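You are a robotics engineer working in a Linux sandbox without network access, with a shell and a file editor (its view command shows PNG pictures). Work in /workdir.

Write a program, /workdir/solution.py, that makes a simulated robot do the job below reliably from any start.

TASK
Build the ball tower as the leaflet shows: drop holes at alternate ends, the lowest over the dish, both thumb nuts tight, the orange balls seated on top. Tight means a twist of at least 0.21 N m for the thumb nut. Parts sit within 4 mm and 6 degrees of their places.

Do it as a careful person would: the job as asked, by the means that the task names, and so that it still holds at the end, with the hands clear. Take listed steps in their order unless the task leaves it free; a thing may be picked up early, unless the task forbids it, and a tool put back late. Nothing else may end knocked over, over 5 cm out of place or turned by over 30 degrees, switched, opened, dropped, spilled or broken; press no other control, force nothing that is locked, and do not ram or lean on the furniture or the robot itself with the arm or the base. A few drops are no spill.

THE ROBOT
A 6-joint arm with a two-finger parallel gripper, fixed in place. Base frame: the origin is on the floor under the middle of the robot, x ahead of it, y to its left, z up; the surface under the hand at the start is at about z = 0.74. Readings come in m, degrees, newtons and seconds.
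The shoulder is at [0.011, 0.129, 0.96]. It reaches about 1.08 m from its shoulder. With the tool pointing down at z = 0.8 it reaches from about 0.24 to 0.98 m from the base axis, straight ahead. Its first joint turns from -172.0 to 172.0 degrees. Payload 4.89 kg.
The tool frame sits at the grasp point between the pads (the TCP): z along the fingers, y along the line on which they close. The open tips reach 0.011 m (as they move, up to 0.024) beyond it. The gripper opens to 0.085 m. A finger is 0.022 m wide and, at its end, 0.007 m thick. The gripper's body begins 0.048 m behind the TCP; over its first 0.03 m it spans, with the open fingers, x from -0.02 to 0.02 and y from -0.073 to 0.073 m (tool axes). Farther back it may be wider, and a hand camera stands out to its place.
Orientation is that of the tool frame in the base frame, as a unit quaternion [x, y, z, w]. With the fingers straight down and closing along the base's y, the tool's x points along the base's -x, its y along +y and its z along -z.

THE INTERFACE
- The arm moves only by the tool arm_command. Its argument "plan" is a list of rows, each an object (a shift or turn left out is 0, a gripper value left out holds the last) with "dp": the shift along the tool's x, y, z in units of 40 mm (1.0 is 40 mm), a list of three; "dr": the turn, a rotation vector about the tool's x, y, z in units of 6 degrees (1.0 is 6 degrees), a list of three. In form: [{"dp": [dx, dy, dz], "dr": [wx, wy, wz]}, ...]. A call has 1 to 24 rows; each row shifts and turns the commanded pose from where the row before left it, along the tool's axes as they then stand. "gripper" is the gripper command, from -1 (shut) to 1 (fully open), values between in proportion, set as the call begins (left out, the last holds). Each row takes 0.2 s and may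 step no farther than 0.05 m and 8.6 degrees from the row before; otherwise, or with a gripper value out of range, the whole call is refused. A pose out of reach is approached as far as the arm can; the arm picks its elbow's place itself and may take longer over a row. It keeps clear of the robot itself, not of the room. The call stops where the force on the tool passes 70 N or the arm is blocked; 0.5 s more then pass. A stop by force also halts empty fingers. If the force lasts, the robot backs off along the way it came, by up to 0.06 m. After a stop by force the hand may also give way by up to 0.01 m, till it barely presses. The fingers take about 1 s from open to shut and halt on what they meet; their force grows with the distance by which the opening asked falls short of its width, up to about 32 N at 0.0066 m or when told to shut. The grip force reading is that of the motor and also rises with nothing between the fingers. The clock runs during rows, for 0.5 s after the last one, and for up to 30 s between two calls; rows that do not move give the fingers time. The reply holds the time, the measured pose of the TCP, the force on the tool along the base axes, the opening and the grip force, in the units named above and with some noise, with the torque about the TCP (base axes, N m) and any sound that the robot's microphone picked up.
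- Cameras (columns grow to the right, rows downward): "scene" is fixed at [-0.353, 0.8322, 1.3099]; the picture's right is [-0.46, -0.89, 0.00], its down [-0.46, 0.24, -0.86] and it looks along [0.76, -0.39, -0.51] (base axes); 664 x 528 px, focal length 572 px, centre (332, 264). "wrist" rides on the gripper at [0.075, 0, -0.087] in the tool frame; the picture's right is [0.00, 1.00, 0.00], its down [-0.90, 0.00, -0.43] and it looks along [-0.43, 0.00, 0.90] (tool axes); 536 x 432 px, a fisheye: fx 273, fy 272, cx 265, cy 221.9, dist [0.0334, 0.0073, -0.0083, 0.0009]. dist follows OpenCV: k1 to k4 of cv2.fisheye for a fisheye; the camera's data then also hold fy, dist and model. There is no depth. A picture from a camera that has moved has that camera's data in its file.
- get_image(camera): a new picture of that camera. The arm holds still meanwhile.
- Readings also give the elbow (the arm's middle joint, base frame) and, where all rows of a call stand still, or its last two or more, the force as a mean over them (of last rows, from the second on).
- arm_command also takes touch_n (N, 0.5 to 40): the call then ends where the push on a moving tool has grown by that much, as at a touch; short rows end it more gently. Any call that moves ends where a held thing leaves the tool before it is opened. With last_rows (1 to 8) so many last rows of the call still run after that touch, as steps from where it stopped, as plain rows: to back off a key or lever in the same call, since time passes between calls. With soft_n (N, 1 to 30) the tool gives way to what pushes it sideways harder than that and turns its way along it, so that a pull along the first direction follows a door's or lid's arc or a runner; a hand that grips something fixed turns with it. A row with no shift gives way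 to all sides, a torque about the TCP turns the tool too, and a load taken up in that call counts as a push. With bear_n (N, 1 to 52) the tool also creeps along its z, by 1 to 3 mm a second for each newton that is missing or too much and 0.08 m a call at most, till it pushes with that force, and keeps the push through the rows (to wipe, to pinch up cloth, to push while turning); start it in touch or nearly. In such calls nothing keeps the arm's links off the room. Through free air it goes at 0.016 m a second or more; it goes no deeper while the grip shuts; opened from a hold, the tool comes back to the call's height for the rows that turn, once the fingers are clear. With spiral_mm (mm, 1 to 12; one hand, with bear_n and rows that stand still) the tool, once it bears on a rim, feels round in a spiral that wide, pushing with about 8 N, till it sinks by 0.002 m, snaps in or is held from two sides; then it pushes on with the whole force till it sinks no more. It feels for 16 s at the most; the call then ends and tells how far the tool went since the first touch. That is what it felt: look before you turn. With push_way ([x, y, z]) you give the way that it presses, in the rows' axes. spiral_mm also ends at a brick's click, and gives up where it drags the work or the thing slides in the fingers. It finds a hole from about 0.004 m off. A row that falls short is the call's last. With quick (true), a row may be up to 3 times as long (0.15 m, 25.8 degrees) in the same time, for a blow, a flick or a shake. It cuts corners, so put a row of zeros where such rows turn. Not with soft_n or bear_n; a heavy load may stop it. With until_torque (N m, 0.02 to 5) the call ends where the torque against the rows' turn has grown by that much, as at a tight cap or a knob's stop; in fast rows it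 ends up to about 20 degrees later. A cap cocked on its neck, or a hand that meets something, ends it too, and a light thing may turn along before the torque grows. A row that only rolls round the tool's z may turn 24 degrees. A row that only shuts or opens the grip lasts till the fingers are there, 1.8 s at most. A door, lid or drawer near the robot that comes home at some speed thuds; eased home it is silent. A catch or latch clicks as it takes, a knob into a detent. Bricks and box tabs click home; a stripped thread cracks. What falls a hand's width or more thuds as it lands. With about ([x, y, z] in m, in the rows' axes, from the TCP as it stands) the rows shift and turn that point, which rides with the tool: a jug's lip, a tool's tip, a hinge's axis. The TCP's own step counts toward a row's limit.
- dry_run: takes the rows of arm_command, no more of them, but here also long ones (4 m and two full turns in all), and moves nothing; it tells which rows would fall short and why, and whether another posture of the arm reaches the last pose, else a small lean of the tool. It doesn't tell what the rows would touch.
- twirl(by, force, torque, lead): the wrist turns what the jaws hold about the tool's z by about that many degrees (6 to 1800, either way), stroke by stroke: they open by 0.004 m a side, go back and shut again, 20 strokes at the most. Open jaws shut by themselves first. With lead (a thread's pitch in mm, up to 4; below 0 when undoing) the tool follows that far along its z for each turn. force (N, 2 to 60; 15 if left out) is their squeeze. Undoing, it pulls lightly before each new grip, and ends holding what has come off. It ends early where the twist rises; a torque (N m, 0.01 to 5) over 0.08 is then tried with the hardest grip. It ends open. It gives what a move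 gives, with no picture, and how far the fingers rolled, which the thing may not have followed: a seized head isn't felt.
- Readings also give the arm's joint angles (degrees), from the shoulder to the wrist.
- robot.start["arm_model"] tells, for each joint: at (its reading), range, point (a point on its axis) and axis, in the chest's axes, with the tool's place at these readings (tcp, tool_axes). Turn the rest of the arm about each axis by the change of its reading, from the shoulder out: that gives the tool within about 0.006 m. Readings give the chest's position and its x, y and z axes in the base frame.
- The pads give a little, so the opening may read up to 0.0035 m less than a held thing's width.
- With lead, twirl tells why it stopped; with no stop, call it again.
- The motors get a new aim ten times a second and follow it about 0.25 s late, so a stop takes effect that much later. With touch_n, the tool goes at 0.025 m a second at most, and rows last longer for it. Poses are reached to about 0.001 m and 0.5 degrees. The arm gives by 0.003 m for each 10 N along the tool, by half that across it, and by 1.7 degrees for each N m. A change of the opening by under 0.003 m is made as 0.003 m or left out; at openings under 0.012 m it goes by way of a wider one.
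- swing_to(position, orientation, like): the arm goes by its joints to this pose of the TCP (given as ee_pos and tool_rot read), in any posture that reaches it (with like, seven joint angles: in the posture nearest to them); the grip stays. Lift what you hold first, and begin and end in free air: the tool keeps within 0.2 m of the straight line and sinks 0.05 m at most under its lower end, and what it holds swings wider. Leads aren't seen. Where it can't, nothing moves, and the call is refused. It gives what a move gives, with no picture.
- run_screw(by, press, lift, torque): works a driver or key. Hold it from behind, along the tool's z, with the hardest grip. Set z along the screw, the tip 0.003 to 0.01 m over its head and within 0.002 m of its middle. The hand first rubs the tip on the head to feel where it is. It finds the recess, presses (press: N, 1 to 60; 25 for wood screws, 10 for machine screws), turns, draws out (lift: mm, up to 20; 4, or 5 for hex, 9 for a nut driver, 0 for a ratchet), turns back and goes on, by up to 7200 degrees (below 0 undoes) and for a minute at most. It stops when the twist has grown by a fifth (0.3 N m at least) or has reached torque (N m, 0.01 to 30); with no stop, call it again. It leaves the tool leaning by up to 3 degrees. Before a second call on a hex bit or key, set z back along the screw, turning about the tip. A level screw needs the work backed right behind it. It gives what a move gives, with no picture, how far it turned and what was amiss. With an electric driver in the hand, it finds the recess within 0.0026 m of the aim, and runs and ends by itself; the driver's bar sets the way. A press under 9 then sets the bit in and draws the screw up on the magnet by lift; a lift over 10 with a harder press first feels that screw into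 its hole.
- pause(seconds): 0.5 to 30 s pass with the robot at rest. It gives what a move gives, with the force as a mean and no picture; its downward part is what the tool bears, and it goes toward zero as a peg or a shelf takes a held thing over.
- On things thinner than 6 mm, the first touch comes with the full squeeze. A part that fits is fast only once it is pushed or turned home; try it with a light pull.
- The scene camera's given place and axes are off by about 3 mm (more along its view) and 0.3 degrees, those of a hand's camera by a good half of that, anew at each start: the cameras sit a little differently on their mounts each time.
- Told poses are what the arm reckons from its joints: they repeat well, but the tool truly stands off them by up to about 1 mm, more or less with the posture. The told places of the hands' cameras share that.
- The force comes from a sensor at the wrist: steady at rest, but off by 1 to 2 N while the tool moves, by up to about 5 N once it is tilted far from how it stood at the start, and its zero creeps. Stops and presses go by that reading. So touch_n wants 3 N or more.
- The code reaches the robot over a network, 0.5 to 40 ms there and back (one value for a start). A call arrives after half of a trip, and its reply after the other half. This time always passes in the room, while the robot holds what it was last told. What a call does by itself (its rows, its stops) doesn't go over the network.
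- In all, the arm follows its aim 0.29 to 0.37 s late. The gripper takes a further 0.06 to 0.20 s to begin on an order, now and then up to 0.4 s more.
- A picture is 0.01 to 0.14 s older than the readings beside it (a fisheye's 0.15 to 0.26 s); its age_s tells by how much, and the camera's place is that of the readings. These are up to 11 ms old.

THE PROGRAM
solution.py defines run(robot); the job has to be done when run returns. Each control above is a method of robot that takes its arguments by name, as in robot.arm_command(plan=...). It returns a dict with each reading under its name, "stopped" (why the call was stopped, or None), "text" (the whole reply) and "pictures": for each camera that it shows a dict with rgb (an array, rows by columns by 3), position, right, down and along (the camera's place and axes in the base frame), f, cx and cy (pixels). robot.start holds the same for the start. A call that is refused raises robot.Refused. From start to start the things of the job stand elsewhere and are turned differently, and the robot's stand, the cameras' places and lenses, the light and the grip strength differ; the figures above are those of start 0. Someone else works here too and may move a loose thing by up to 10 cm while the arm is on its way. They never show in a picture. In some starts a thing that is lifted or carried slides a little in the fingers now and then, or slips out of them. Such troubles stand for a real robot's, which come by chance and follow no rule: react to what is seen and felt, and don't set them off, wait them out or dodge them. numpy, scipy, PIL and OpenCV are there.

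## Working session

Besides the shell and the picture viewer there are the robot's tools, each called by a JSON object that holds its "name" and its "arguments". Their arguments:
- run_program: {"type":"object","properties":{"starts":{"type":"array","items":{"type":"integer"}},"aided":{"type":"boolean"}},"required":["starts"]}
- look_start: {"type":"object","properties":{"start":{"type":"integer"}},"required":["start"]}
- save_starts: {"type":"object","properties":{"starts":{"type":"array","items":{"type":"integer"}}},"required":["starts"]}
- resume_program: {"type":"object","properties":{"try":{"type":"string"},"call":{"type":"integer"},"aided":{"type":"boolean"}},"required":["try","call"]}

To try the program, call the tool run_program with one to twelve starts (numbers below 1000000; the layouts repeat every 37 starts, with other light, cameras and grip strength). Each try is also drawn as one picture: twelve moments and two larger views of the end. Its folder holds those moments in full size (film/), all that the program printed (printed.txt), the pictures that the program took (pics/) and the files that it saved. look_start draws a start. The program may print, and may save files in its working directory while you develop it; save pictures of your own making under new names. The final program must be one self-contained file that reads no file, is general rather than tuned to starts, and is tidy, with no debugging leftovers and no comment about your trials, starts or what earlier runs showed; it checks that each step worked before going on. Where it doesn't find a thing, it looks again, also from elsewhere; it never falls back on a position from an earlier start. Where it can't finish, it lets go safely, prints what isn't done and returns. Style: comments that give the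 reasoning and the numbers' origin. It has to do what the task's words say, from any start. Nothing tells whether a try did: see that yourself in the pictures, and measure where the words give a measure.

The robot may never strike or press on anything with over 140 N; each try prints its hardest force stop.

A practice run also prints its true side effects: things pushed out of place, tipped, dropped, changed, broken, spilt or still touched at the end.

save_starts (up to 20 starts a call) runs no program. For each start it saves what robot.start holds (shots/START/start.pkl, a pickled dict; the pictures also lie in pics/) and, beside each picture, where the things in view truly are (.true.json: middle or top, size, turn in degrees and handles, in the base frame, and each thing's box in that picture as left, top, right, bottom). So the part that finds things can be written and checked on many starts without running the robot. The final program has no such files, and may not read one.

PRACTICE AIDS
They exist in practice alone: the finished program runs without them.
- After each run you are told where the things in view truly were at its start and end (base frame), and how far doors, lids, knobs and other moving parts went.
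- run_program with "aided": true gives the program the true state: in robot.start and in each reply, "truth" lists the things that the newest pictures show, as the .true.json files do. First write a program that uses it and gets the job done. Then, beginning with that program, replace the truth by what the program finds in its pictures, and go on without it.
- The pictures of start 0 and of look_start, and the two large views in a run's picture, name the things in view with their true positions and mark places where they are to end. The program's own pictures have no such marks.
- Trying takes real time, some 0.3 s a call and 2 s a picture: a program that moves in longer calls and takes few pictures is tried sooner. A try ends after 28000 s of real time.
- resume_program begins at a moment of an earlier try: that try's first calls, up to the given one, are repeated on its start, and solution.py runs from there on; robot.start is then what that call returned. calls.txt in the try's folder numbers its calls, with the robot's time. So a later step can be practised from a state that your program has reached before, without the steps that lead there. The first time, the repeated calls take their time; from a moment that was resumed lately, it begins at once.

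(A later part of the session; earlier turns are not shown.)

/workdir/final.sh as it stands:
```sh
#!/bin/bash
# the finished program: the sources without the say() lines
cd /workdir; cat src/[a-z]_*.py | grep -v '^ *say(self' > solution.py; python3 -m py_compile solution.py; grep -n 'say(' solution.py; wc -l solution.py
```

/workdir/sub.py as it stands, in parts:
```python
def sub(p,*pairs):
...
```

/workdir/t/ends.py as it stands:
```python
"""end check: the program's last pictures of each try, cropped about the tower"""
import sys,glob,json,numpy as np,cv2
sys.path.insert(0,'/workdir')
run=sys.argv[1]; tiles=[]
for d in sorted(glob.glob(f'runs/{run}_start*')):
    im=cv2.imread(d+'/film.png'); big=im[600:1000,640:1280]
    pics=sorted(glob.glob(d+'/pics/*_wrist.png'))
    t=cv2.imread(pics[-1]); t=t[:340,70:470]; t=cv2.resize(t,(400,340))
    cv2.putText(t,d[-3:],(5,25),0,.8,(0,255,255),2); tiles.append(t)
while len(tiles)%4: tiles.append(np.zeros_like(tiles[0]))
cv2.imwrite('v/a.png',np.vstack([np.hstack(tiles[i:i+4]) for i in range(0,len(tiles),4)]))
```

{"name": "resume_program", "arguments": {"try": "060_start204", "call": 442, "aided": true}}

```text
start 204: the program ran to its end; ended at 1575 s after 201 calls; force stops 0; side effects: none; picture: runs/070_start204/film.png
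truly, at the start (base frame, m): tower base middle [0.479, 0.278, 0.851], turned -117.0 degrees; catch dish middle [0.419, 0.639, 0.748], turned 44.0 degrees; metal spacer middle [0.371, 0.352, 0.752], turned -173.0 degrees; metal spacer middle [0.478, 0.497, 0.752], turned 162.0 degrees; red tower ramp middle [0.717, 0.186, 0.747], turned -44.0 degrees; metal spacer middle [0.218, 0.363, 0.752], turned -130.0 degrees; metal spacer middle [0.341, 0.403, 0.752], turned -13.0 degrees; yellow tower ramp middle [0.843, 0.242, 0.747], turned -45.0 degrees; metal spacer middle [0.295, 0.277, 0.752], turned -2.0 degrees; metal spacer middle [0.194, 0.694, 0.752], turned -150.0 degrees; green tower ramp middle [0.608, 0.076, 0.747], turned 141.0 degrees; metal spacer middle [0.441, 0.479, 0.752], turned 126.0 degrees; metal spacer middle [0.44, 0.391, 0.752], turned -111.0 degrees; blue tower ramp middle [0.786, 0.198, 0.747], turned 133.0 degrees; top bar middle [0.854, 0.364, 0.754], turned 136.0 degrees; orange ball middle [0.107, 0.487, 0.749], turned 24.0 degrees
truly, at the end (base frame, m): tower base middle [0.477, 0.278, 0.851], turned -118.0 degrees; catch dish middle [0.446, 0.219, 0.769], turned 17.0 degrees; metal spacer middle [0.527, 0.374, 0.812], turned -171.0 degrees; metal spacer middle [0.527, 0.374, 0.89], turned 138.0 degrees; red tower ramp middle [0.478, 0.279, 0.792], turned -118.0 degrees; metal spacer middle [0.428, 0.182, 0.773], turned -160.0 degrees; metal spacer middle [0.428, 0.182, 0.812], turned -89.0 degrees; yellow tower ramp middle [0.477, 0.278, 0.831], turned 62.0 degrees; metal spacer middle [0.527, 0.374, 0.773], turned 14.0 degrees; metal spacer middle [0.428, 0.182, 0.889], turned 137.0 degrees; green tower ramp middle [0.478,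 0.278, 0.87], turned -118.0 degrees; metal spacer middle [0.427, 0.183, 0.851], turned 68.0 degrees; metal spacer middle [0.527, 0.373, 0.851], turned -165.0 degrees; blue tower ramp middle [0.478, 0.277, 0.909], turned 62.0 degrees; top bar middle [0.477, 0.278, 0.93], turned -118.0 degrees; orange ball middle [0.107, 0.487, 0.749], turned 24.0 degrees
scene 16
as left (16, [(0.952, -136.0)])
twirl -100 None rolled -100.0  (16, [(0.952, -36.0)])
twirl 400 0.26 rolled 112.0 se to the torque asked for (16, [(0.951, -156.0)])
twirl 120 0.34 rolled 16.0 se to the torque asked for (16, [(0.951, 176.0)])
twirl 120 0.34 rolled 1.0 se to the torque asked for (16, [(0.951, -178.0)])
twirl -100 None rolled -100.0  (16, [(0.952, -72.0)])
twirl 400 0.26 rolled 110.0 se to the torque asked for (16, [(0.951, 175.0)])
twirl 120 0.34 rolled 14.0 se to the torque asked for (16, [(0.951, -179.0)])
twirl 120 0.34 rolled 0.0 se to the torque asked for (16, [(0.951, 179.0)])
zero -0.017
twirl -80 None rolled -80.0  (16, [(0.952, -116.0)])
gripped 0.003 [(0.952, -115.0)]
47:0.12@-124 57:0.16@-127 67:0.20@-135 76:0.21@-144 87:0.31@-153 96:0.35@-162 106:0.38@-172 116:0.40@179 126:0.43@169 136:0.46@160 
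twirl -80 None rolled -80.0  (16, [(0.952, -116.0)])
gripped 0.000 [(0.952, -115.0)]
48:0.13@-126 61:0.17@-132 72:0.23@-140 84:0.32@-151 96:0.38@-162 108:0.40@-173 120:0.44@175 132:0.47@164
```

{"name": "resume_program", "arguments": {"try": "060_start203", "call": 434, "aided": true}}

```text
start 203: the program ran to its end; ended at 1563 s after 199 calls; force stops 0; side effects: none; picture: runs/071_start203/film.png
truly, at the start (base frame, m): tower base middle [0.373, 0.299, 0.851], turned 49.0 degrees; catch dish middle [0.305, 0.758, 0.748], turned -49.0 degrees; metal spacer middle [0.385, 0.643, 0.752], turned 166.0 degrees; metal spacer middle [0.298, 0.389, 0.752], turned -51.0 degrees; red tower ramp middle [0.654, 0.203, 0.747], turned -45.0 degrees; metal spacer middle [0.169, 0.535, 0.752], turned 83.0 degrees; metal spacer middle [0.212, 0.72, 0.752], turned 85.0 degrees; yellow tower ramp middle [0.931, 0.258, 0.747], turned -124.0 degrees; metal spacer middle [0.45, 0.461, 0.752], turned -163.0 degrees; metal spacer middle [0.414, 0.544, 0.752], turned 140.0 degrees; green tower ramp middle [0.488, 0.088, 0.747], turned -78.0 degrees; metal spacer middle [0.338, 0.442, 0.752], turned -63.0 degrees; metal spacer middle [0.298, 0.879, 0.752], turned 138.0 degrees; blue tower ramp middle [0.59, 0.428, 0.747], turned 138.0 degrees; top bar middle [0.884, 0.386, 0.754], turned 19.0 degrees; orange ball middle [0.215, 0.608, 0.755], turned 135.0 degrees
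truly, at the end (base frame, m): tower base middle [0.373, 0.299, 0.851], turned 49.0 degrees; catch dish middle [0.418, 0.35, 0.769], turned 24.0 degrees; metal spacer middle [0.444, 0.379, 0.851], turned 136.0 degrees; metal spacer middle [0.302, 0.218, 0.773], turned -97.0 degrees; red tower ramp middle [0.372, 0.299, 0.792], turned 49.0 degrees; metal spacer middle [0.301, 0.217, 0.812], turned 41.0 degrees; metal spacer middle [0.302, 0.218, 0.89], turned 42.0 degrees; yellow tower ramp middle [0.373, 0.299, 0.831], turned -132.0 degrees; metal spacer middle [0.444, 0.38, 0.812], turned -164.0 degrees; metal spacer middle [0.302, 0.217, 0.851], turned 84.0 degrees; green tower ramp middle [0.373, 0.298, 0.87], turned 49.0 degrees; metal spacer middle [0.444, 0.38, 0.773], turned -56.0 degrees; metal spacer middle [0.444, 0.38, 0.89], turned 130.0 degrees; blue tower ramp middle [0.373, 0.299, 0.909], turned -132.0 degrees; top bar middle [0.373, 0.299, 0.931], turned 49.0 degrees; orange ball middle [0.215, 0.608, 0.755], turned 135.0 degrees
scene 16
as left (16, [(0.951, 58.0)])
twirl -100 None rolled -100.0  (16, [(0.952, 152.0)])
twirl 400 0.26 rolled 400.0  (16, [(0.952, 65.0)])
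twirl 120 0.34 rolled 120.0  (16, [(0.951, 62.0)])
twirl 120 0.34 rolled 120.0  (16, [(0.951, 60.0)])
twirl -100 None rolled -100.0  (16, [(0.952, 152.0)])
twirl 400 0.26 rolled 400.0  (16, [(0.952, 64.0)])
twirl 120 0.34 rolled 120.0  (16, [(0.951, 61.0)])
twirl 120 0.34 rolled 120.0  (16, [(0.951, 59.0)])
zero 0.000
twirl -80 None rolled -80.0  (16, [(0.952, 132.0)])
gripped 0.004 [(0.952, 132.0)]
17:0.07@122 27:0.09@113 37:0.08@110 47:0.08@106 57:0.13@97 67:0.17@88 77:0.21@79 87:0.20@75 97:0.15@74 107:0.05@74 
twirl -80 None rolled -80.0  (16, [(0.952, 133.0)])
gripped -0.004 [(0.952, 133.0)]
19:0.07@121 31:0.08@114 43:0.07@109 55:0.13@98 67:0.18@87 79:0.22@77 91:0.19@73 103:0.10@73
```

```bash
cd /workdir && ./final.sh && cp solution.py final_072.py && diff final_060.py solution.py
```

```text
2277 solution.py
2104c2104
<         # Tight is 0.21 N m. The pads slip at about 0.3 N m, so the last tries ask for little more than is needed.
---
>         # Tight is 0.21 N m. Weak pads slip at not much more, so the last tries ask for less.
2111a2112,2115
>         # A twirl stops at a peak, some 0.05 N m over what the nut then holds. For a margin the nut is turned
>         # on, to 0.34 N m or as far as the pads take it. The base stays put up to 0.5 N m.
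>         for _ in range(2 if tight else 0):
>             arm.note(self.robot.twirl(by=120, force=30, torque=0.34, lead=0.01))
```

```bash
cd /workdir && python3 - <<'E'
from sub import sub
sub('src/g_build.py',
('''        # A twirl stops at a peak, some 0.05 N m over what the nut then holds. For a margin the nut is turned
        # on, to 0.34 N m or as far as the pads take it. The base stays put up to 0.5 N m.
''','''        # A twirl may stop at a peak that is 0.05 N m over what the nut then holds. For a margin the nut is
        # turned on, to 0.34 N m or as far as the pads take it. The base would only slide at about 0.5 N m.
'''))
E
./final.sh && cp solution.py final_072.py && cp -r src src_072
```

```text
2277 solution.py
```

{"name": "run_program", "arguments": {"starts": [210,211,212,213,214]}}

```text
start 210: the program ran to its end; ended at 1860 s after 692 calls; force stops 0; side effects: none; picture: runs/072_start210/film.png
truly, at the start (base frame, m): tower base middle [0.576, 0.441, 0.851], turned -45.0 degrees; catch dish middle [0.451, 0.801, 0.748], turned -39.0 degrees; metal spacer middle [0.554, 0.65, 0.752], turned -100.0 degrees; metal spacer middle [0.438, 0.898, 0.752], turned 109.0 degrees; red tower ramp middle [0.777, 0.248, 0.747], turned -32.0 degrees; metal spacer middle [0.399, 0.432, 0.752], turned 13.0 degrees; metal spacer middle [0.624, 0.539, 0.752], turned -172.0 degrees; yellow tower ramp middle [0.835, 0.396, 0.747], turned -40.0 degrees; metal spacer middle [0.43, 0.352, 0.752], turned 26.0 degrees; metal spacer middle [0.459, 0.393, 0.752], turned -51.0 degrees; green tower ramp middle [0.599, 0.204, 0.747], turned 163.0 degrees; metal spacer middle [0.663, 0.474, 0.752], turned 78.0 degrees; metal spacer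 middle [0.209, 0.687, 0.752], turned 125.0 degrees; blue tower ramp middle [0.844, 0.295, 0.747], turned 137.0 degrees; top bar middle [0.91, 0.526, 0.754], turned -177.0 degrees; orange ball middle [0.336, 0.659, 0.755], turned 130.0 degrees
truly, at the end (base frame, m): tower base middle [0.576, 0.441, 0.851], turned -46.0 degrees; catch dish middle [0.623, 0.392, 0.769], turned -101.0 degrees; metal spacer middle [0.501, 0.518, 0.89], turned -108.0 degrees; metal spacer middle [0.651, 0.364, 0.89], turned -49.0 degrees; red tower ramp middle [0.576, 0.442, 0.792], turned -46.0 degrees; metal spacer middle [0.5, 0.518, 0.773], turned 66.0 degrees; metal spacer middle [0.651, 0.364, 0.851], turned -168.0 degrees; yellow tower ramp middle [0.576, 0.44, 0.831], turned 134.0 degrees; metal spacer middle [0.5, 0.518, 0.812], turned 42.0 degrees; metal spacer middle [0.651, 0.364, 0.773], turned -34.0 degrees; green tower ramp middle [0.575, 0.441, 0.87], turned -46.0 degrees; metal spacer middle [0.501, 0.519, 0.851], turned 123.0 degrees; metal spacer middle [0.651, 0.364, 0.812], turned 68.0 degrees; blue tower ramp middle [0.576, 0.44, 0.909], turned 134.0 degrees; top bar middle [0.576, 0.441, 0.93], turned -46.0 degrees; orange ball middle [0.533, 0.486, 0.951], turned 25.0 degrees
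Trying again, since the spacer is not in the fingers.
Trying again, since the spacer is not in the fingers.
Trying again, since the blue is not in the fingers.
The tower is built.

start 211: the program ran to its end; ended at 1845 s after 683 calls; force stops 0; side effects: none; picture: runs/072_start211/film.png
truly, at the start (base frame, m): tower base middle [0.571, 0.303, 0.851], turned -123.0 degrees; catch dish middle [0.478, 0.749, 0.748], turned 139.0 degrees; metal spacer middle [0.39, 0.693, 0.752], turned 90.0 degrees; metal spacer middle [0.574, 0.532, 0.748], turned -134.0 degrees; red tower ramp middle [0.809, 0.205, 0.747], turned -36.0 degrees; metal spacer middle [0.707, 0.437, 0.752], turned -82.0 degrees; metal spacer middle [0.671, 0.582, 0.752], turned 8.0 degrees; yellow tower ramp middle [0.983, 0.357, 0.747], turned -72.0 degrees; metal spacer middle [0.263, 0.574, 0.752], turned 138.0 degrees; metal spacer middle [0.664, 0.476, 0.752], turned -162.0 degrees; green tower ramp middle [0.728, 0.13, 0.747], turned -30.0 degrees; metal spacer middle [0.512, 0.384, 0.752], turned 114.0 degrees; metal spacer middle [0.793, 0.469, 0.752], turned 7.0 degrees; blue tower ramp middle [0.938, 0.231, 0.747], turned 137.0 degrees; top bar middle [0.833, 0.437, 0.754], turned -137.0 degrees; orange ball middle [0.371, 0.463, 0.749], turned 59.0 degrees
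truly, at the end (base frame, m): tower base middle [0.571, 0.303, 0.851], turned -123.0 degrees; catch dish middle [0.534, 0.246, 0.769], turned 136.0 degrees; metal spacer middle [0.63, 0.394, 0.812], turned 28.0 degrees; metal spacer middle [0.512, 0.213, 0.89], turned 171.0 degrees; red tower ramp middle [0.571, 0.303, 0.792], turned -124.0 degrees; metal spacer middle [0.63, 0.394, 0.851], turned -90.0 degrees; metal spacer middle [0.512, 0.213, 0.851], turned -44.0 degrees; yellow tower ramp middle [0.571, 0.303, 0.831], turned 57.0 degrees; metal spacer middle [0.512, 0.213, 0.773], turned 61.0 degrees; metal spacer middle [0.511, 0.213, 0.812], turned -160.0 degrees; green tower ramp middle [0.57, 0.303, 0.87], turned -123.0 degrees; metal spacer middle [0.63, 0.393, 0.773], turned 78.0 degrees; metal spacer middle [0.631, 0.394, 0.89], turned 63.0 degrees; blue tower ramp middle [0.57, 0.303, 0.909], turned 57.0 degrees; top bar middle [0.571, 0.304, 0.93], turned -123.0 degrees; orange ball middle [0.583, 0.322, 0.951], turned 70.0 degrees
Trying again, since the spacer is not in the fingers.
Trying again, since the funnel is not in the fingers.
The tower is built.

start 212: the program ran to its end; ended at 1605 s after 581 calls; force stops 0; side effects: none; picture: runs/072_start212/film.png
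truly, at the start (base frame, m): tower base middle [0.696, 0.166, 0.851], turned -40.0 degrees; catch dish middle [0.488, 0.776, 0.748], turned -43.0 degrees; metal spacer middle [0.47, 0.541, 0.76], turned 14.0 degrees; metal spacer middle [0.431, 0.756, 0.752], turned -51.0 degrees; red tower ramp middle [0.886, 0.229, 0.747], turned -49.0 degrees; metal spacer middle [0.504, 0.275, 0.752], turned 115.0 degrees; metal spacer middle [0.55, 0.313, 0.752], turned 87.0 degrees; yellow tower ramp middle [1.032, 0.293, 0.747], turned -45.0 degrees; metal spacer middle [0.548, 0.765, 0.752], turned 130.0 degrees; metal spacer middle [0.656, 0.446, 0.752], turned 154.0 degrees; green tower ramp middle [0.845, 0.178, 0.747], turned 134.0 degrees; metal spacer middle [0.783, 0.539, 0.752], turned 22.0 degrees; metal spacer middle [0.629, 0.501, 0.752], turned -119.0 degrees; blue tower ramp middle [0.967, 0.253, 0.747], turned 140.0 degrees; top bar middle [0.972, 0.472, 0.754], turned -33.0 degrees; orange ball middle [0.287, 0.625, 0.749], turned 121.0 degrees
truly, at the end (base frame, m): tower base middle [0.695, 0.166, 0.851], turned -40.0 degrees; catch dish middle [0.747, 0.122, 0.769], turned 67.0 degrees; metal spacer middle [0.613, 0.236, 0.812], turned -33.0 degrees; metal spacer middle [0.777, 0.096, 0.851], turned 155.0 degrees; red tower ramp middle [0.695, 0.166, 0.792], turned -41.0 degrees; metal spacer middle [0.613, 0.236, 0.773], turned 127.0 degrees; yellow tower ramp middle [0.696, 0.165, 0.831], turned 140.0 degrees; metal spacer middle [0.777, 0.096, 0.89], turned 69.0 degrees; green tower ramp middle [0.696, 0.166, 0.87], turned -41.0 degrees; metal spacer middle [0.613, 0.236, 0.89], turned -10.0 degrees; metal spacer middle [0.613, 0.236, 0.851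], turned -171.0 degrees; blue tower ramp middle [0.695, 0.166, 0.909], turned 139.0 degrees; top bar middle [0.695, 0.165, 0.93], turned -40.0 degrees; orange ball middle [0.648, 0.206, 0.951], turned 21.0 degrees; orange ball middle [0.678, 0.18, 0.951], turned 102.0 degrees; ball hopper middle [0.733, 0.133, 0.952], turned -14.0 degrees
The tower is built.

start 213: the program ran to its end; ended at 2052 s after 897 calls; force stops 0; side effects: none; picture: runs/072_start213/film.png
truly, at the start (base frame, m): tower base middle [0.446, 0.215, 0.851], turned -112.0 degrees; catch dish middle [0.355, 0.712, 0.748], turned -53.0 degrees; metal spacer middle [0.3, 0.685, 0.752], turned 141.0 degrees; metal spacer middle [0.357, 0.457, 0.76], turned -28.0 degrees; red tower ramp middle [0.686, 0.055, 0.747], turned -58.0 degrees; metal spacer middle [0.226, 0.562, 0.748], turned -104.0 degrees; metal spacer middle [0.638, 0.41, 0.752], turned 144.0 degrees; yellow tower ramp middle [0.964, 0.35, 0.747], turned 113.0 degrees; metal spacer middle [0.187, 0.616, 0.752], turned -111.0 degrees; metal spacer middle [0.603, 0.46, 0.752], turned 122.0 degrees; green tower ramp middle [0.865, 0.256, 0.747], turned -56.0 degrees; metal spacer middle [0.381, 0.654, 0.752], turned 12.0 degrees; metal spacer middle [0.533, 0.488, 0.752], turned -161.0 degrees; blue tower ramp middle [0.772, 0.11, 0.747], turned 130.0 degrees; top bar middle [0.82, 0.459, 0.754], turned 40.0 degrees; orange ball middle [0.345, 0.378, 0.749], turned 164.0 degrees
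truly, at the end (base frame, m): tower base middle [0.445, 0.215, 0.851], turned -113.0 degrees; catch dish middle [0.419, 0.153, 0.769], turned -46.0 degrees; metal spacer middle [0.387, 0.732, 0.748], turned 175.0 degrees; metal spacer middle [0.487, 0.314, 0.773], turned -64.0 degrees; red tower ramp middle [0.446, 0.216, 0.792], turned -113.0 degrees; metal spacer middle [0.487, 0.315, 0.89], turned 91.0 degrees; metal spacer middle [0.486, 0.315, 0.812], turned 138.0 degrees; yellow tower ramp middle [0.445, 0.215, 0.831], turned 67.0 degrees; metal spacer middle [0.404, 0.115, 0.773], turned -154.0 degrees; metal spacer middle [0.404, 0.116, 0.812], turned 87.0 degrees; green tower ramp middle [0.445, 0.216, 0.87], turned -113.0 degrees; metal spacer middle [0.486, 0.315, 0.851], turned -30.0 degrees; metal spacer middle [0.404, 0.115, 0.851], turned -77.0 degrees; blue tower ramp middle [0.772, 0.11, 0.747], turned 130.0 degrees; top bar middle [0.82, 0.459, 0.754], turned 40.0 degrees; orange ball middle [0.345, 0.378, 0.749], turned 164.0 degrees
Trying again, since the spacer is not where it was.
Trying again, since the spacer is not in the fingers.
Trying again, since the spacer is not in the fingers.
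Trying again, since the spacer is not in the fingers.
Trying again, since something is in the way of putting the spacer down.
Trying again, since the fingers came down on something beside the spacer.
Trying again, since the spacer is not where it was.
Trying again, since the fingers came down on something beside the spacer.
Trying again, since the spacer is not where it was.
Trying again, since the fingers came down on something beside the spacer.
Trying again, since the fingers came down on something beside the spacer.
Trying again, since the fingers came down on something beside the spacer.
Trying again, since the spacer is not where it was.
Stopped: the spacer could not be built in. Not built in: spacer, blue, bar, nut, nut, ball, ball, funnel.

start 214: the program ran to its end; ended at 1247 s after 513 calls; force stops 0; side effects: none; picture: runs/072_start214/film.png
truly, at the start (base frame, m): tower base middle [0.499, 0.266, 0.851], turned -118.0 degrees; catch dish middle [0.376, 0.708, 0.748], turned -65.0 degrees; metal spacer middle [0.256, 0.348, 0.752], turned 133.0 degrees; metal spacer middle [0.41, 0.383, 0.752], turned 99.0 degrees; red tower ramp middle [0.763, 0.158, 0.747], turned -46.0 degrees; metal spacer middle [0.274, 0.522, 0.76], turned 169.0 degrees; metal spacer middle [0.512, 0.449, 0.752], turned -36.0 degrees; yellow tower ramp middle [0.864, 0.21, 0.747], turned -45.0 degrees; metal spacer middle [0.618, 0.47, 0.752], turned 60.0 degrees; metal spacer middle [0.533, 0.607, 0.752], turned 75.0 degrees; green tower ramp middle [0.562, 0.051, 0.747], turned -95.0 degrees; metal spacer middle [0.62, 0.402, 0.752], turned -9.0 degrees; metal spacer middle [0.406, 0.614, 0.752], turned -44.0 degrees; blue tower ramp middle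 [0.802, 0.194, 0.747], turned 134.0 degrees; top bar middle [0.802, 0.414, 0.754], turned 61.0 degrees; orange ball middle [0.306, 0.676, 0.749], turned -55.0 degrees
truly, at the end (base frame, m): tower base middle [0.498, 0.266, 0.851], turned -117.0 degrees; catch dish middle [0.468, 0.205, 0.769], turned -76.0 degrees; metal spacer middle [0.548, 0.362, 0.773], turned 100.0 degrees; metal spacer middle [0.449, 0.17, 0.773], turned 26.0 degrees; red tower ramp middle [0.498, 0.266, 0.792], turned -117.0 degrees; metal spacer middle [0.548, 0.362, 0.812], turned 113.0 degrees; metal spacer middle [0.449, 0.17, 0.812], turned -69.0 degrees; yellow tower ramp middle [0.499, 0.266, 0.831], turned 63.0 degrees; metal spacer middle [0.548, 0.362, 0.89], turned 49.0 degrees; metal spacer middle [0.448, 0.171, 0.89], turned 26.0 degrees; green tower ramp middle [0.498, 0.267, 0.87], turned -117.0 degrees; metal spacer middle [0.548, 0.362, 0.851], turned 19.0 degrees; metal spacer middle [0.449, 0.17, 0.851], turned -86.0 degrees; blue tower ramp middle [0.498, 0.266, 0.909], turned 63.0 degrees; top bar middle [0.498, 0.267, 0.931], turned -117.0 degrees; orange ball middle [0.306, 0.676, 0.749], turned -55.0 degrees
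Trying again, since the fingers came down on something beside the dish.
Trying again, since the nut is not in the fingers.
Stopped: the nut lies where the hand cannot get at it. Not built in: nut, ball, ball, funnel.
```

```bash
cd /workdir && ls runs | tail -8 && wc -l src/*.py && cat runs/072_start213/printed.txt && cat runs/072_start214/printed.txt
```

```text
069_start204
070_start204
071_start203
072_start210
072_start211
072_start212
072_start213
072_start214
   118 src/a_head.py
   272 src/b_arm.py
   534 src/c_vision.py
   304 src/d_find.py
   273 src/e_bench.py
   372 src/f_work.py
   420 src/g_build.py
    12 src/z_run.py
  2305 total
Trying again, since the spacer is not where it was.
Trying again, since the spacer is not in the fingers.
Trying again, since the spacer is not in the fingers.
Trying again, since the spacer is not in the fingers.
Trying again, since something is in the way of putting the spacer down.
Trying again, since the fingers came down on something beside the spacer.
Trying again, since the spacer is not where it was.
Trying again, since the fingers came down on something beside the spacer.
Trying again, since the spacer is not where it was.
Trying again, since the fingers came down on something beside the spacer.
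Trying again, since the fingers came down on something beside the spacer.
Trying again, since the fingers came down on something beside the spacer.
Trying again, since the spacer is not where it was.
Stopped: the spacer could not be built in. Not built in: spacer, blue, bar, nut, nut, ball, ball, funnel.
Trying again, since the fingers came down on something beside the dish.
Trying again, since the nut is not in the fingers.
Stopped: the nut lies where the hand cannot get at it. Not built in: nut, ball, ball, funnel.
```

```bash
cd /workdir && cat src/f_work.py
```

```text
# --------------------------------------------------------------------------------------
# Looking, travelling, picking up and putting down
# --------------------------------------------------------------------------------------

class Worker:
    """The arm, its camera and what is known of the bench."""

    def __init__(self, robot):
        self.robot, self.arm = robot, Arm(robot)
        self.kin, self.bench = self.arm.kin, Bench(self.arm.kin)
        self.mount = Mount(robot.start["pictures"]["wrist"], self.arm.p, self.arm.frame)
        self.held = self.grip = None        # the part in the fingers, in the tool's frame, and how

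    def look(self):
        picture = self.robot.get_image(camera="wrist")["pictures"]["wrist"]
        return View(picture, self.arm.p, self.arm.gap, self.mount)

    def bulk(self, gap=None):
        """Balls that cover what the hand holds, and the hand while it goes from its opening to this one."""
        change = 0 if gap is None else gap - self.arm.gap
        gaps = self.arm.gap + np.linspace(0, change, int(abs(change) / 0.02 + 1.9))
        balls = [ball for opening in gaps for ball in hand_balls(opening)]
        if self.held and self.held.kind in ROUND:
            radius, height = ROUND[self.held.kind]
            balls.append([*self.held.centre, np.hypot(radius, height / 2)])
        elif self.held:
            balls += [[*self.held.at(x, 0, self.held.height / 2), 0.021] for x in np.linspace(-0.108, 0.108, 11)]
        return np.array(balls)

    def check_hold(self):
        """The pads give by up to 3.5 mm; fingers that are closer than that hold nothing."""
        if self.held and self.arm.gap < max(self.grip.width - 0.0045, self.grip.width / 2):
            name, self.held = self.held.name, None
            say(self, 'LOST at', self.arm.p, end=' ')
            raise Mishap("the %s is not in the fingers" % name)

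    def move(self, point, frame=None, **options):
        """In a straight line. False if it ended at a touch."""
        arrived = self.arm.line(point, frame, **options)
        if self.held and not arrived:
            self.arm.wait(2)
        self.check_hold()
        return arrived

    def follow(self, path, **options):
        """Along a path in free air. False if the arm could not reach its end."""
        arrived, why = self.arm.through(path, **options), self.arm.stopped
        if why:
            self.arm.wait(2)
            self.check_hold()
            raise Mishap("the arm was " + why)
        return arrived

    def carry_low(self, point, frame):
        """Carries the held part just above the things on the table, to a pose or to a roomy place near it.

        Should it slip out there, it lands gently. A round one would roll on, so it is carried slowly.
        """
        arm, bench = self.arm, self.bench
        balls, solids, ends = self.bulk(), bench.solids(), np.array([arm.q, self.kin.joints(point, frame)[0]])
        middle, length = frame @ self.held.centre, frame @ self.held.frame[:, 0] * (self.held.kind in BOXES)
        spots = np.vstack([bench.table_spots - middle, arm.p]) * [1, 1, 0] + arm.p[2] * UP
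        under = spots + middle + np.linspace(-0.11, 0.11, 5)[:, None, None] * length
        costs = (np.linalg.norm((spots - point)[:, :2], axis=1) + 0.2 * np.linalg.norm(spots - arm.p, axis=1)
                 + 2 * np.maximum(0, 0.04 - bench.margin(under, solids).min(0))
                 + 3 * np.maximum(0, 0.08 - bench.margin(under, [bench.base.solid()]).min(0)))
        goals = [point] * int(point[2] < TRAVEL - 0.15)
        while len(goals) < 25 and costs.min() < costs[-1] - 0.02:
            goals.append(spots[np.argmin(costs)])
            costs[:-1][np.linalg.norm(spots[:-1] - goals[-1], axis=1) < 0.035] = np.inf
        for goal in goals:
            for path in level_paths(self.kin, arm.p, arm.frame, goal, frame):
                # The clutter's height is not known for sure, so the way does not lead over it.
                points, frames = self.kin.pose(path)
                centres = points[:, None] + np.einsum("nij,mj->nmi", frames, balls[:, :3])
                room = np.min(bench.room(centres) - balls[:, 3] + np.maximum(0, centres[..., 2] - TABLE - 0.1), 1)
                if (room.min() >= min(0, room[0]) and is_clear(self.kin, path, balls, solids, ends)
                        and route(self.kin, path[-1], ends[1], balls, solids)):
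                    say(self, 'low', round(1000 * np.linalg.norm(goal - arm.p)), round(1000 * np.hypot(*(goal - point)[:2])), end=' ')
                    return self.follow(path, step=0.012 if self.held.kind in ROUND else 0.03)

    def travel(self, point, frame, gap=None, still=3):
        """To a pose by a clear way. False if there is none."""
        arm, goal = self.arm, self.kin.joints(point, frame)[0]
        if np.isnan(goal[0]):
            return False
        if self.held and arm.p[2] < TRAVEL - 0.15:
            self.carry_low(point, frame)
        stops = route(self.kin, arm.q, goal, self.bulk(gap), self.bench.solids())
        arrived = bool(stops) and all(
            self.follow(joint_line(arm.q, q), still=still * (q is goal), gap=gap)
            for q in stops if q is goal or min(np.abs(q - other).max() for other in (goal, arm.q)) > 1)
        self.check_hold()
        return arrived

    def go(self, point, frame, **options):
        if not self.travel(point, frame, **options):
            raise Mishap("there is no clear way to %s" % np.round(point, 2))

    def view_from(self, point, frame):
        """A list with the picture from this pose, or an empty one if the hand cannot get there."""
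        gap = None if self.held else OPEN
        roomy = np.min(clearance(self.kin, self.kin.joints(point, frame), self.bulk(gap), self.bench.solids())) > 0.012
        if not (roomy and self.travel(point, frame, gap=gap)):
            return []
        view = self.look()
        return [view.without(self.held.carried(view.tcp, view.frame).solid()) if self.held else view]

    def view_over(self, radius, azimuth):
        return self.view_from(self.kin.at(radius, azimuth, TRAVEL), hand_frame(azimuth + 180))

    def sweep(self, rings):
        """Pictures from above, on arcs round the robot that face where the scene camera is aimed."""
        scene = self.robot.start["pictures"]["scene"]
        aim = scene["position"] + scene["along"] * (0.85 - scene["position"][2]) / scene["along"][2]
        middle = self.kin.polar(aim)[1]
        return [view for radius, azimuths in rings for azimuth in middle + np.array(azimuths)
                for view in self.view_over(radius, azimuth)]

    def views_about(self, part, distances, tips=(0,)):
        """Pictures of a part from its four sides, each from the first of these distances that will do.
        To get near a part that is far off, the hand is tipped to point outward."""
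        outward, views = self.kin.polar(part.centre)[1], []
        in_the_way = [self.bench.base.stack_solid()] * (part.kind != "base")
        for azimuth in sorted(part.yaw + np.arange(4) * 90, key=lambda azimuth: wrap(azimuth - 180 - outward)):
            frames = [turn(-tip * heading(outward + 90)) @ hand_frame(azimuth) for tip in tips]
            poses = [(part.centre - frame @ [0.02, 0, distance], frame) for distance in distances for frame in frames]
            tries = (self.view_from(point, frame) for point, frame in poses
                     if len(in_sight(part.centre[None], point + frame @ self.mount.place, in_the_way)))
            views += next(filter(None, tries), [])
        return views

    def views_of_base(self):
        return self.views_about(self.bench.base, (0.274, 0.3))

    def views_round(self, point):
        """Three pictures of the table about a point."""
        radius, azimuth = self.kin.polar(point)
        radius = np.clip(radius, 0.42, 0.8)
        places = [(radius, azimuth - 4 / radius), (radius - 0.1, azimuth), (radius, azimuth + 4 / radius)]
        return [view for place in places for view in self.view_over(*place)]

    def survey(self):
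        """Finds the kit, and on the way how the camera really sits on the hand."""
        bench = self.bench
        self.move([*self.arm.p[:2], TRAVEL])
        views = []
        for rings in SWEEPS:
            views += self.sweep(rings)
            # Till the mount is known, two views do not agree, so each thing is fitted in one.
            large = find({"leaflet": 2, "base": 1, "board": 1, "ramp": 4, "bar": 1}, views, [], agreeing=1)
            if {"base", "leaflet"} <= {part.kind for part in large}:
                break
        if not any(part.kind == "base" for part in large):
            raise Failed("the tower's base is nowhere to be seen")
        bench.base = Tower(next(part for part in large if part.kind == "base"))
        bench.things = [part for part in large if part.kind != "base"]
        rolled = self.views_of_base()
        calibrate([(part, steepest(views, part.centre, 4) + steepest(rolled, part.centre, 4))
                   for part in large if part.kind != "leaflet"], self.mount)
        views += rolled
        bench.base = fit(bench.base, steepest(views, bench.base.centre, 4))
        bench.things = find({**KIT, "base": 0, "leaflet": 2, "board": 1}, views, [bench.base])
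        bench.note_clutter(views)

    def find_base(self):
        """Looks for the base where it was, else about that place, else all over the bench. Gives the pictures."""
        bench = self.bench
        views = self.views_of_base()
        for look_further in (lambda: [], lambda: self.views_round(bench.base.origin), lambda: self.sweep(SWEEPS[0])):
            views += look_further()
            tower = find_tower(bench.base, views) if views else None
            say(self, 'tower', tower and (tower.match, (tower.origin - bench.base.origin) * 1000), end=' ')
            if tower and tower.match > 0.5:
                bench.base = tower
                return views
        raise Failed("the tower's base is nowhere to be seen")

    def inspect(self, guess):
        """The fallen part that this is taken for, as it shows from close by; None if it is no such part."""
        if any(np.linalg.norm(guess.centre - other.centre) < 0.02 and guess.match < other.match + 0.15
               for other in self.bench.false_finds if other.kind == guess.kind):
            return None
        views = self.views_about(guess, (0.08, 0.13, 0.2, 0.3)[guess.kind in BOXES:], (0, 15, 30, 45))
        if not views:
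            return None
        part = identify(guess, views)
        if part.match < 0.5 and (guess.rolled or part.rolled):
            part = fit_streak(guess if guess.rolled else part, views)
        say(self, 'inspect', guess.name, guess.centre * 1000, round(guess.tilt), guess.match, len(views), '->', part and (part.centre * 1000, round(part.tilt), round(part.match, 2)))
        # White things and balls show their outlines the least well.
        if part.match > (0.2 if part.rolled else 0.31 if part.kind in ("dish", "funnel", "ball") else 0.4):
            return part
        if self.bench.room(guess.centre) < 0.012:
            self.bench.false_finds.append(guess)
        return None

    def review(self, views):
        """Forgets the parts that these pictures show to be gone, and looks for all that are missing."""
        bench, base = self.bench, self.bench.base
        past_tower = [view.without(base.stack_solid()) for view in views]
        for part in list(bench.things):
            seen_in = [view for view in steepest(past_tower, part.centre) if unit(view.eye - part.centre)[2] > 0.85]
            if part.kind in KIT and len(seen_in) == 3 and refit(part, seen_in).match < 0.35:
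                say(self, 'gone', part.name, refit(part, seen_in).match)
                bench.things.remove(part)
        # What is not on the table may have fallen onto the base or onto another part.
        for on_top, kind in itertools.product((False, True), KIT if views else ()):
            known = bench.things + base.parts() + [base]
            missing = KIT[kind] - sum(part.kind == kind for part in known)
            if missing > 0 and (kind in ROUND or not on_top):
                flat = [part for part in known if on_top and part.kind in KIT and part.kind in BOXES and not part.lying]
                finds = find({kind: missing + 2}, views if on_top else past_tower, known, supports=flat, fallen=True)
                # One on a rod is not loose, and what lies amid the clutter is most likely part of that.
                finds = [part for part in finds if min(rod.distance(part.centre) for rod in base.solids()[:2]) > 0]
                finds.sort(key=lambda part: bench.room(part.centre) < 0.006)
                say(self, 'missing', kind, missing, [(p.centre * 1000, round(p.tilt), round(p.match, 2), round(bench.room(p.centre) * 1000)) for p in finds])
                bench.things += itertools.islice(filter(None, map(self.inspect, finds)), missing)

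    def loose(self, name):
        """The loose parts of this name; if none is known, the bench is searched."""
        for rings in [None] + SWEEPS:
            if rings:
                self.review(self.sweep(rings))
            parts = [part for part in self.bench.things if part.name == name]
            if parts:
                return parts
        raise Failed("no %s is to be seen" % name)

    def fit_held(self, view, just_taken=False, caught=False):
        """Measures how the part sits in the fingers now: it may have slid down, or swung about the pads."""
        rest = self.held.carried(view.tcp, view.frame)
        pads, closing, up = view.tcp + 0.015 * view.frame[:, 2], view.frame[:, 1], way_up(view.frame)
        axes = np.array([np.cross(closing, up), closing, up])

        # A small part that was taken upright hangs in balance, so it only swings when it is pushed.
        small = rest.kind in ROUND
        swings = caught or not small or self.grip.part.lying

        def fitted(guess, across, down):
            turns = [[1.0], [3.0 if swings else 0.5], [0.5]] * axes
            return fit(guess, [view], block_diag([[across], [0.001], [down]] * axes, turns), pivot=pads)

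        # One picture does not tell how far off a small part is. Just taken, it may sit a little beside
        # where it was thought to; any more than that, and any later change, is a slide.
        best = fitted(rest, 0.002, 0.0001)
        if not (small and just_taken and best.match > 0.6 and np.linalg.norm(best.centre - rest.centre) < 0.0018):
            best = fitted(rest, *((0.0001, 0.004) if small else (0.005, 0.0015)))
        if just_taken and not small and best.match < 0.68:
            # Its sides match as well if it was pushed along its length while the hand came down.
            for shift in np.linspace(-0.1, 0.1, 26):
                other = fitted(rest.moved(np.append(shift * rest.frame[:, 0], 0 * UP)), 0.005, 0.0015)
                best = other if other.match > best.match + 0.08 else best
        if best.match < 0.6:
            # A part that was gripped askew may also have turned square to the pads.
            face = rest.frame[:, 2 if small else 1 + np.argmin(np.abs(closing @ rest.frame)[1:])]
            skew = np.degrees(np.arcsin(face @ closing)) * unit(np.cross(closing, face))
            squares = (0, 1) if 3 < np.linalg.norm(skew) < 45 else (0,)
            angles = (0, 6, -6, 13, -13, 21, -21) + (29, -29, 37, -37) * caught if swings else (0,)
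            for square, sink, swung in itertools.product(squares, (0, 0.004, 0.008, 0.013, -0.006, -0.013), angles):
                guess = rest.moved(np.append(-sink * up, swung * closing + square * skew), pads)
                other = fitted(guess, 0.0005 if small else 0.005, 0.003)
                best = other if other.match > best.match + 0.08 else best
        say(self, 'held', best.match, (best.centre - rest.centre) @ view.frame * 1000, turn_between(rest.frame, best.frame) @ self.held.frame.T, end=' ')
        self.held = best.in_tool(view.tcp, view.frame)
        return best

    def take(self, part, grip):
        """Picks a part up and lifts it clear of the table."""
        arm, up = self.arm, way_up(grip.frame)
        self.bench.failed_grips.append(grip)        # till it has proved good
        self.go(grip.point + HOVER * up, grip.frame, gap=grip.opening)
        views = [self.look()]
        seen = refit(grip.part, views)
        if part.rolled and seen.match < 0.5:
            # Seen aslant, a lying spacer has no gleam, only a faint outline.
            seen = fit(grip.part, views)
        self.bench.things.remove(part)
        say(self, 'take', part.name, round(part.tilt), np.degrees(np.arcsin(grip.frame[2, :2])).round(), seen.match, (seen.centre - part.centre)[:2] * 1000, end=' ')
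        if seen.match < (0.2 if part.rolled else 0.3 if part.lying else 0.4):
            raise Mishap("the %s is not where it was" % part.name)
        point, frame = hand_pose(grip.held, seen)
        if not self.move(point, frame, step=0.005, touch_n=7) and arm.p[2] > point[2] + 0.002:
            raise Mishap("the fingers came down on something beside the %s" % part.name)
        # Asked for 10 mm less than the width, the fingers press with their full force.
        arm.wait(4, gap=max(0, grip.width - 0.01))
        self.grip, self.held = grip, seen.in_tool(arm.p, arm.frame)
        self.held.origin[1] -= self.held.at(grip.spot)[1]
        say(self, 'gap', arm.gap * 1000, arm.reply['grasp_force'], end=' ')
        self.move(point + HOVER * np.append(up[:2], 1), step=0.012, still=3)
        self.bench.failed_grips.pop()
        self.fit_held(self.look(), just_taken=True)

    def let_go(self, rise):
        self.held = None
        self.arm.wait(4, gap=self.grip.opening)
        self.move(self.arm.p + rise * way_up(self.arm.frame), step=0.015, still=3)

    def touch_down(self, point, frame):
        """Brings the held part down on the table, which it should meet with the hand at this pose."""
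        arm, bench = self.arm, self.bench
        self.go(point + HOVER * way_up(frame), frame)
        self.move(point + 0.015 * UP, frame, step=0.008, touch_n=7)
        self.move(point - 0.006 * UP, frame, step=0.004, touch_n=4)
        say(self, 'put', (arm.p[2] - point[2]) * 1000)
        if arm.p[2] > point[2] + 0.009:
            bench.table_spots = bench.table_spots[np.hypot(*(bench.table_spots - point).T[:2]) > 0.06]
            raise Mishap("something is in the way of putting the %s down" % self.held.name)

    def put_down(self, spots):
        """Puts the held part on the table, at one of these spots."""
        spot, _ = self.bench.best_pose(self.held, spots, self.grip.opening, HOVER)
        self.touch_down(*hand_pose(self.held, spot))
        self.let_go(HOVER)
        if spot.lying:
            # It may have rolled on, and a long part has tipped over.
            spot = spot.kind in ROUND and self.inspect(spot) or self.review(self.views_round(spot.centre))
        if spot:
            self.bench.things.append(spot)

    def turn_over(self, part, spots):
        """Turns a long part that lies on its back end over end, onto one of these spots. False if there is no room."""
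        arm, bench = self.arm, self.bench

        def troubles(held, gap):
            return [bench.trouble(points[::7], frames[::7], gap, HOVER, bench.solids(but=part)).max()
                    for points, frames in (swing(held, spot) for spot in spots)]

        grip = choose_grip(bench, part, end_grips(part), lambda held, gap: min(troubles(held, gap), default=np.inf))
        if grip:
            self.take(part, grip)
            spot = spots[np.argmin(troubles(self.held, grip.opening))]
            points, frames = swing(self.held, spot)
            self.touch_down(points[0], frames[0])
            arm.follow(points[1:] + np.linspace(1, 0, len(points) - 1)[:, None] * (arm.p - points[0]), frames[1:])
            say(self, 'swung', arm.stopped, arm.force, arm.gap * 1000, end=' ')
            self.move(arm.p - 0.035 * UP, step=0.004, touch_n=7)
            say(self, (arm.p[2] - points[-1, 2]) * 1000)
            self.let_go(HOVER)
            self.review(self.views_round(spot.centre))
        return grip is not None

    def bring_near(self, parts, grip_for):
        """Stands one of these parts on a spot where grip_for finds a grip for it.

        Where the hand cannot turn a lying one that far, or it is too hemmed in, it is first put down halfway:
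        a round part on its side, a long one on an edge from which it tips flat. The bar would not stay
        on its legs that way, so it is tipped onto its back.
        """
        bench = self.bench
        for halfway, part in itertools.product((False, True), parts):
            on_back = part.kind in BOXES and abs(part.tilt) > 135
            tipped = {"ramp": (45, -45), "bar": (135, -135)}.get(part.kind, (min(part.tilt, 90),)) * part.lying
            tilts = (0,) if not halfway else (180,) if on_back else tipped
            free = (spot for tilt in tilts
                    for spot in itertools.islice(bench.free_spots(part, tilt), 8 if halfway else 40))
            usable = (spot for spot in free if halfway or grip_for(spot))
            spots = [way for spot in itertools.islice(usable, 4 if part.kind in ROUND else 16)
                     for way in turned_ways(spot)]
            if on_back and not halfway:
                if self.turn_over(part, spots):
                    return
            elif spots:
                grip = choose_grip(bench, part, loose_grips(part, spots[0].tilt),
                                   lambda held, gap: bench.best_pose(held, spots, gap, HOVER, but=part)[1])
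                if grip:
                    self.take(part, grip)
                    self.put_down(spots)
                    return
        raise Failed("the %s lies where the hand cannot get at it" % parts[0].name)
```

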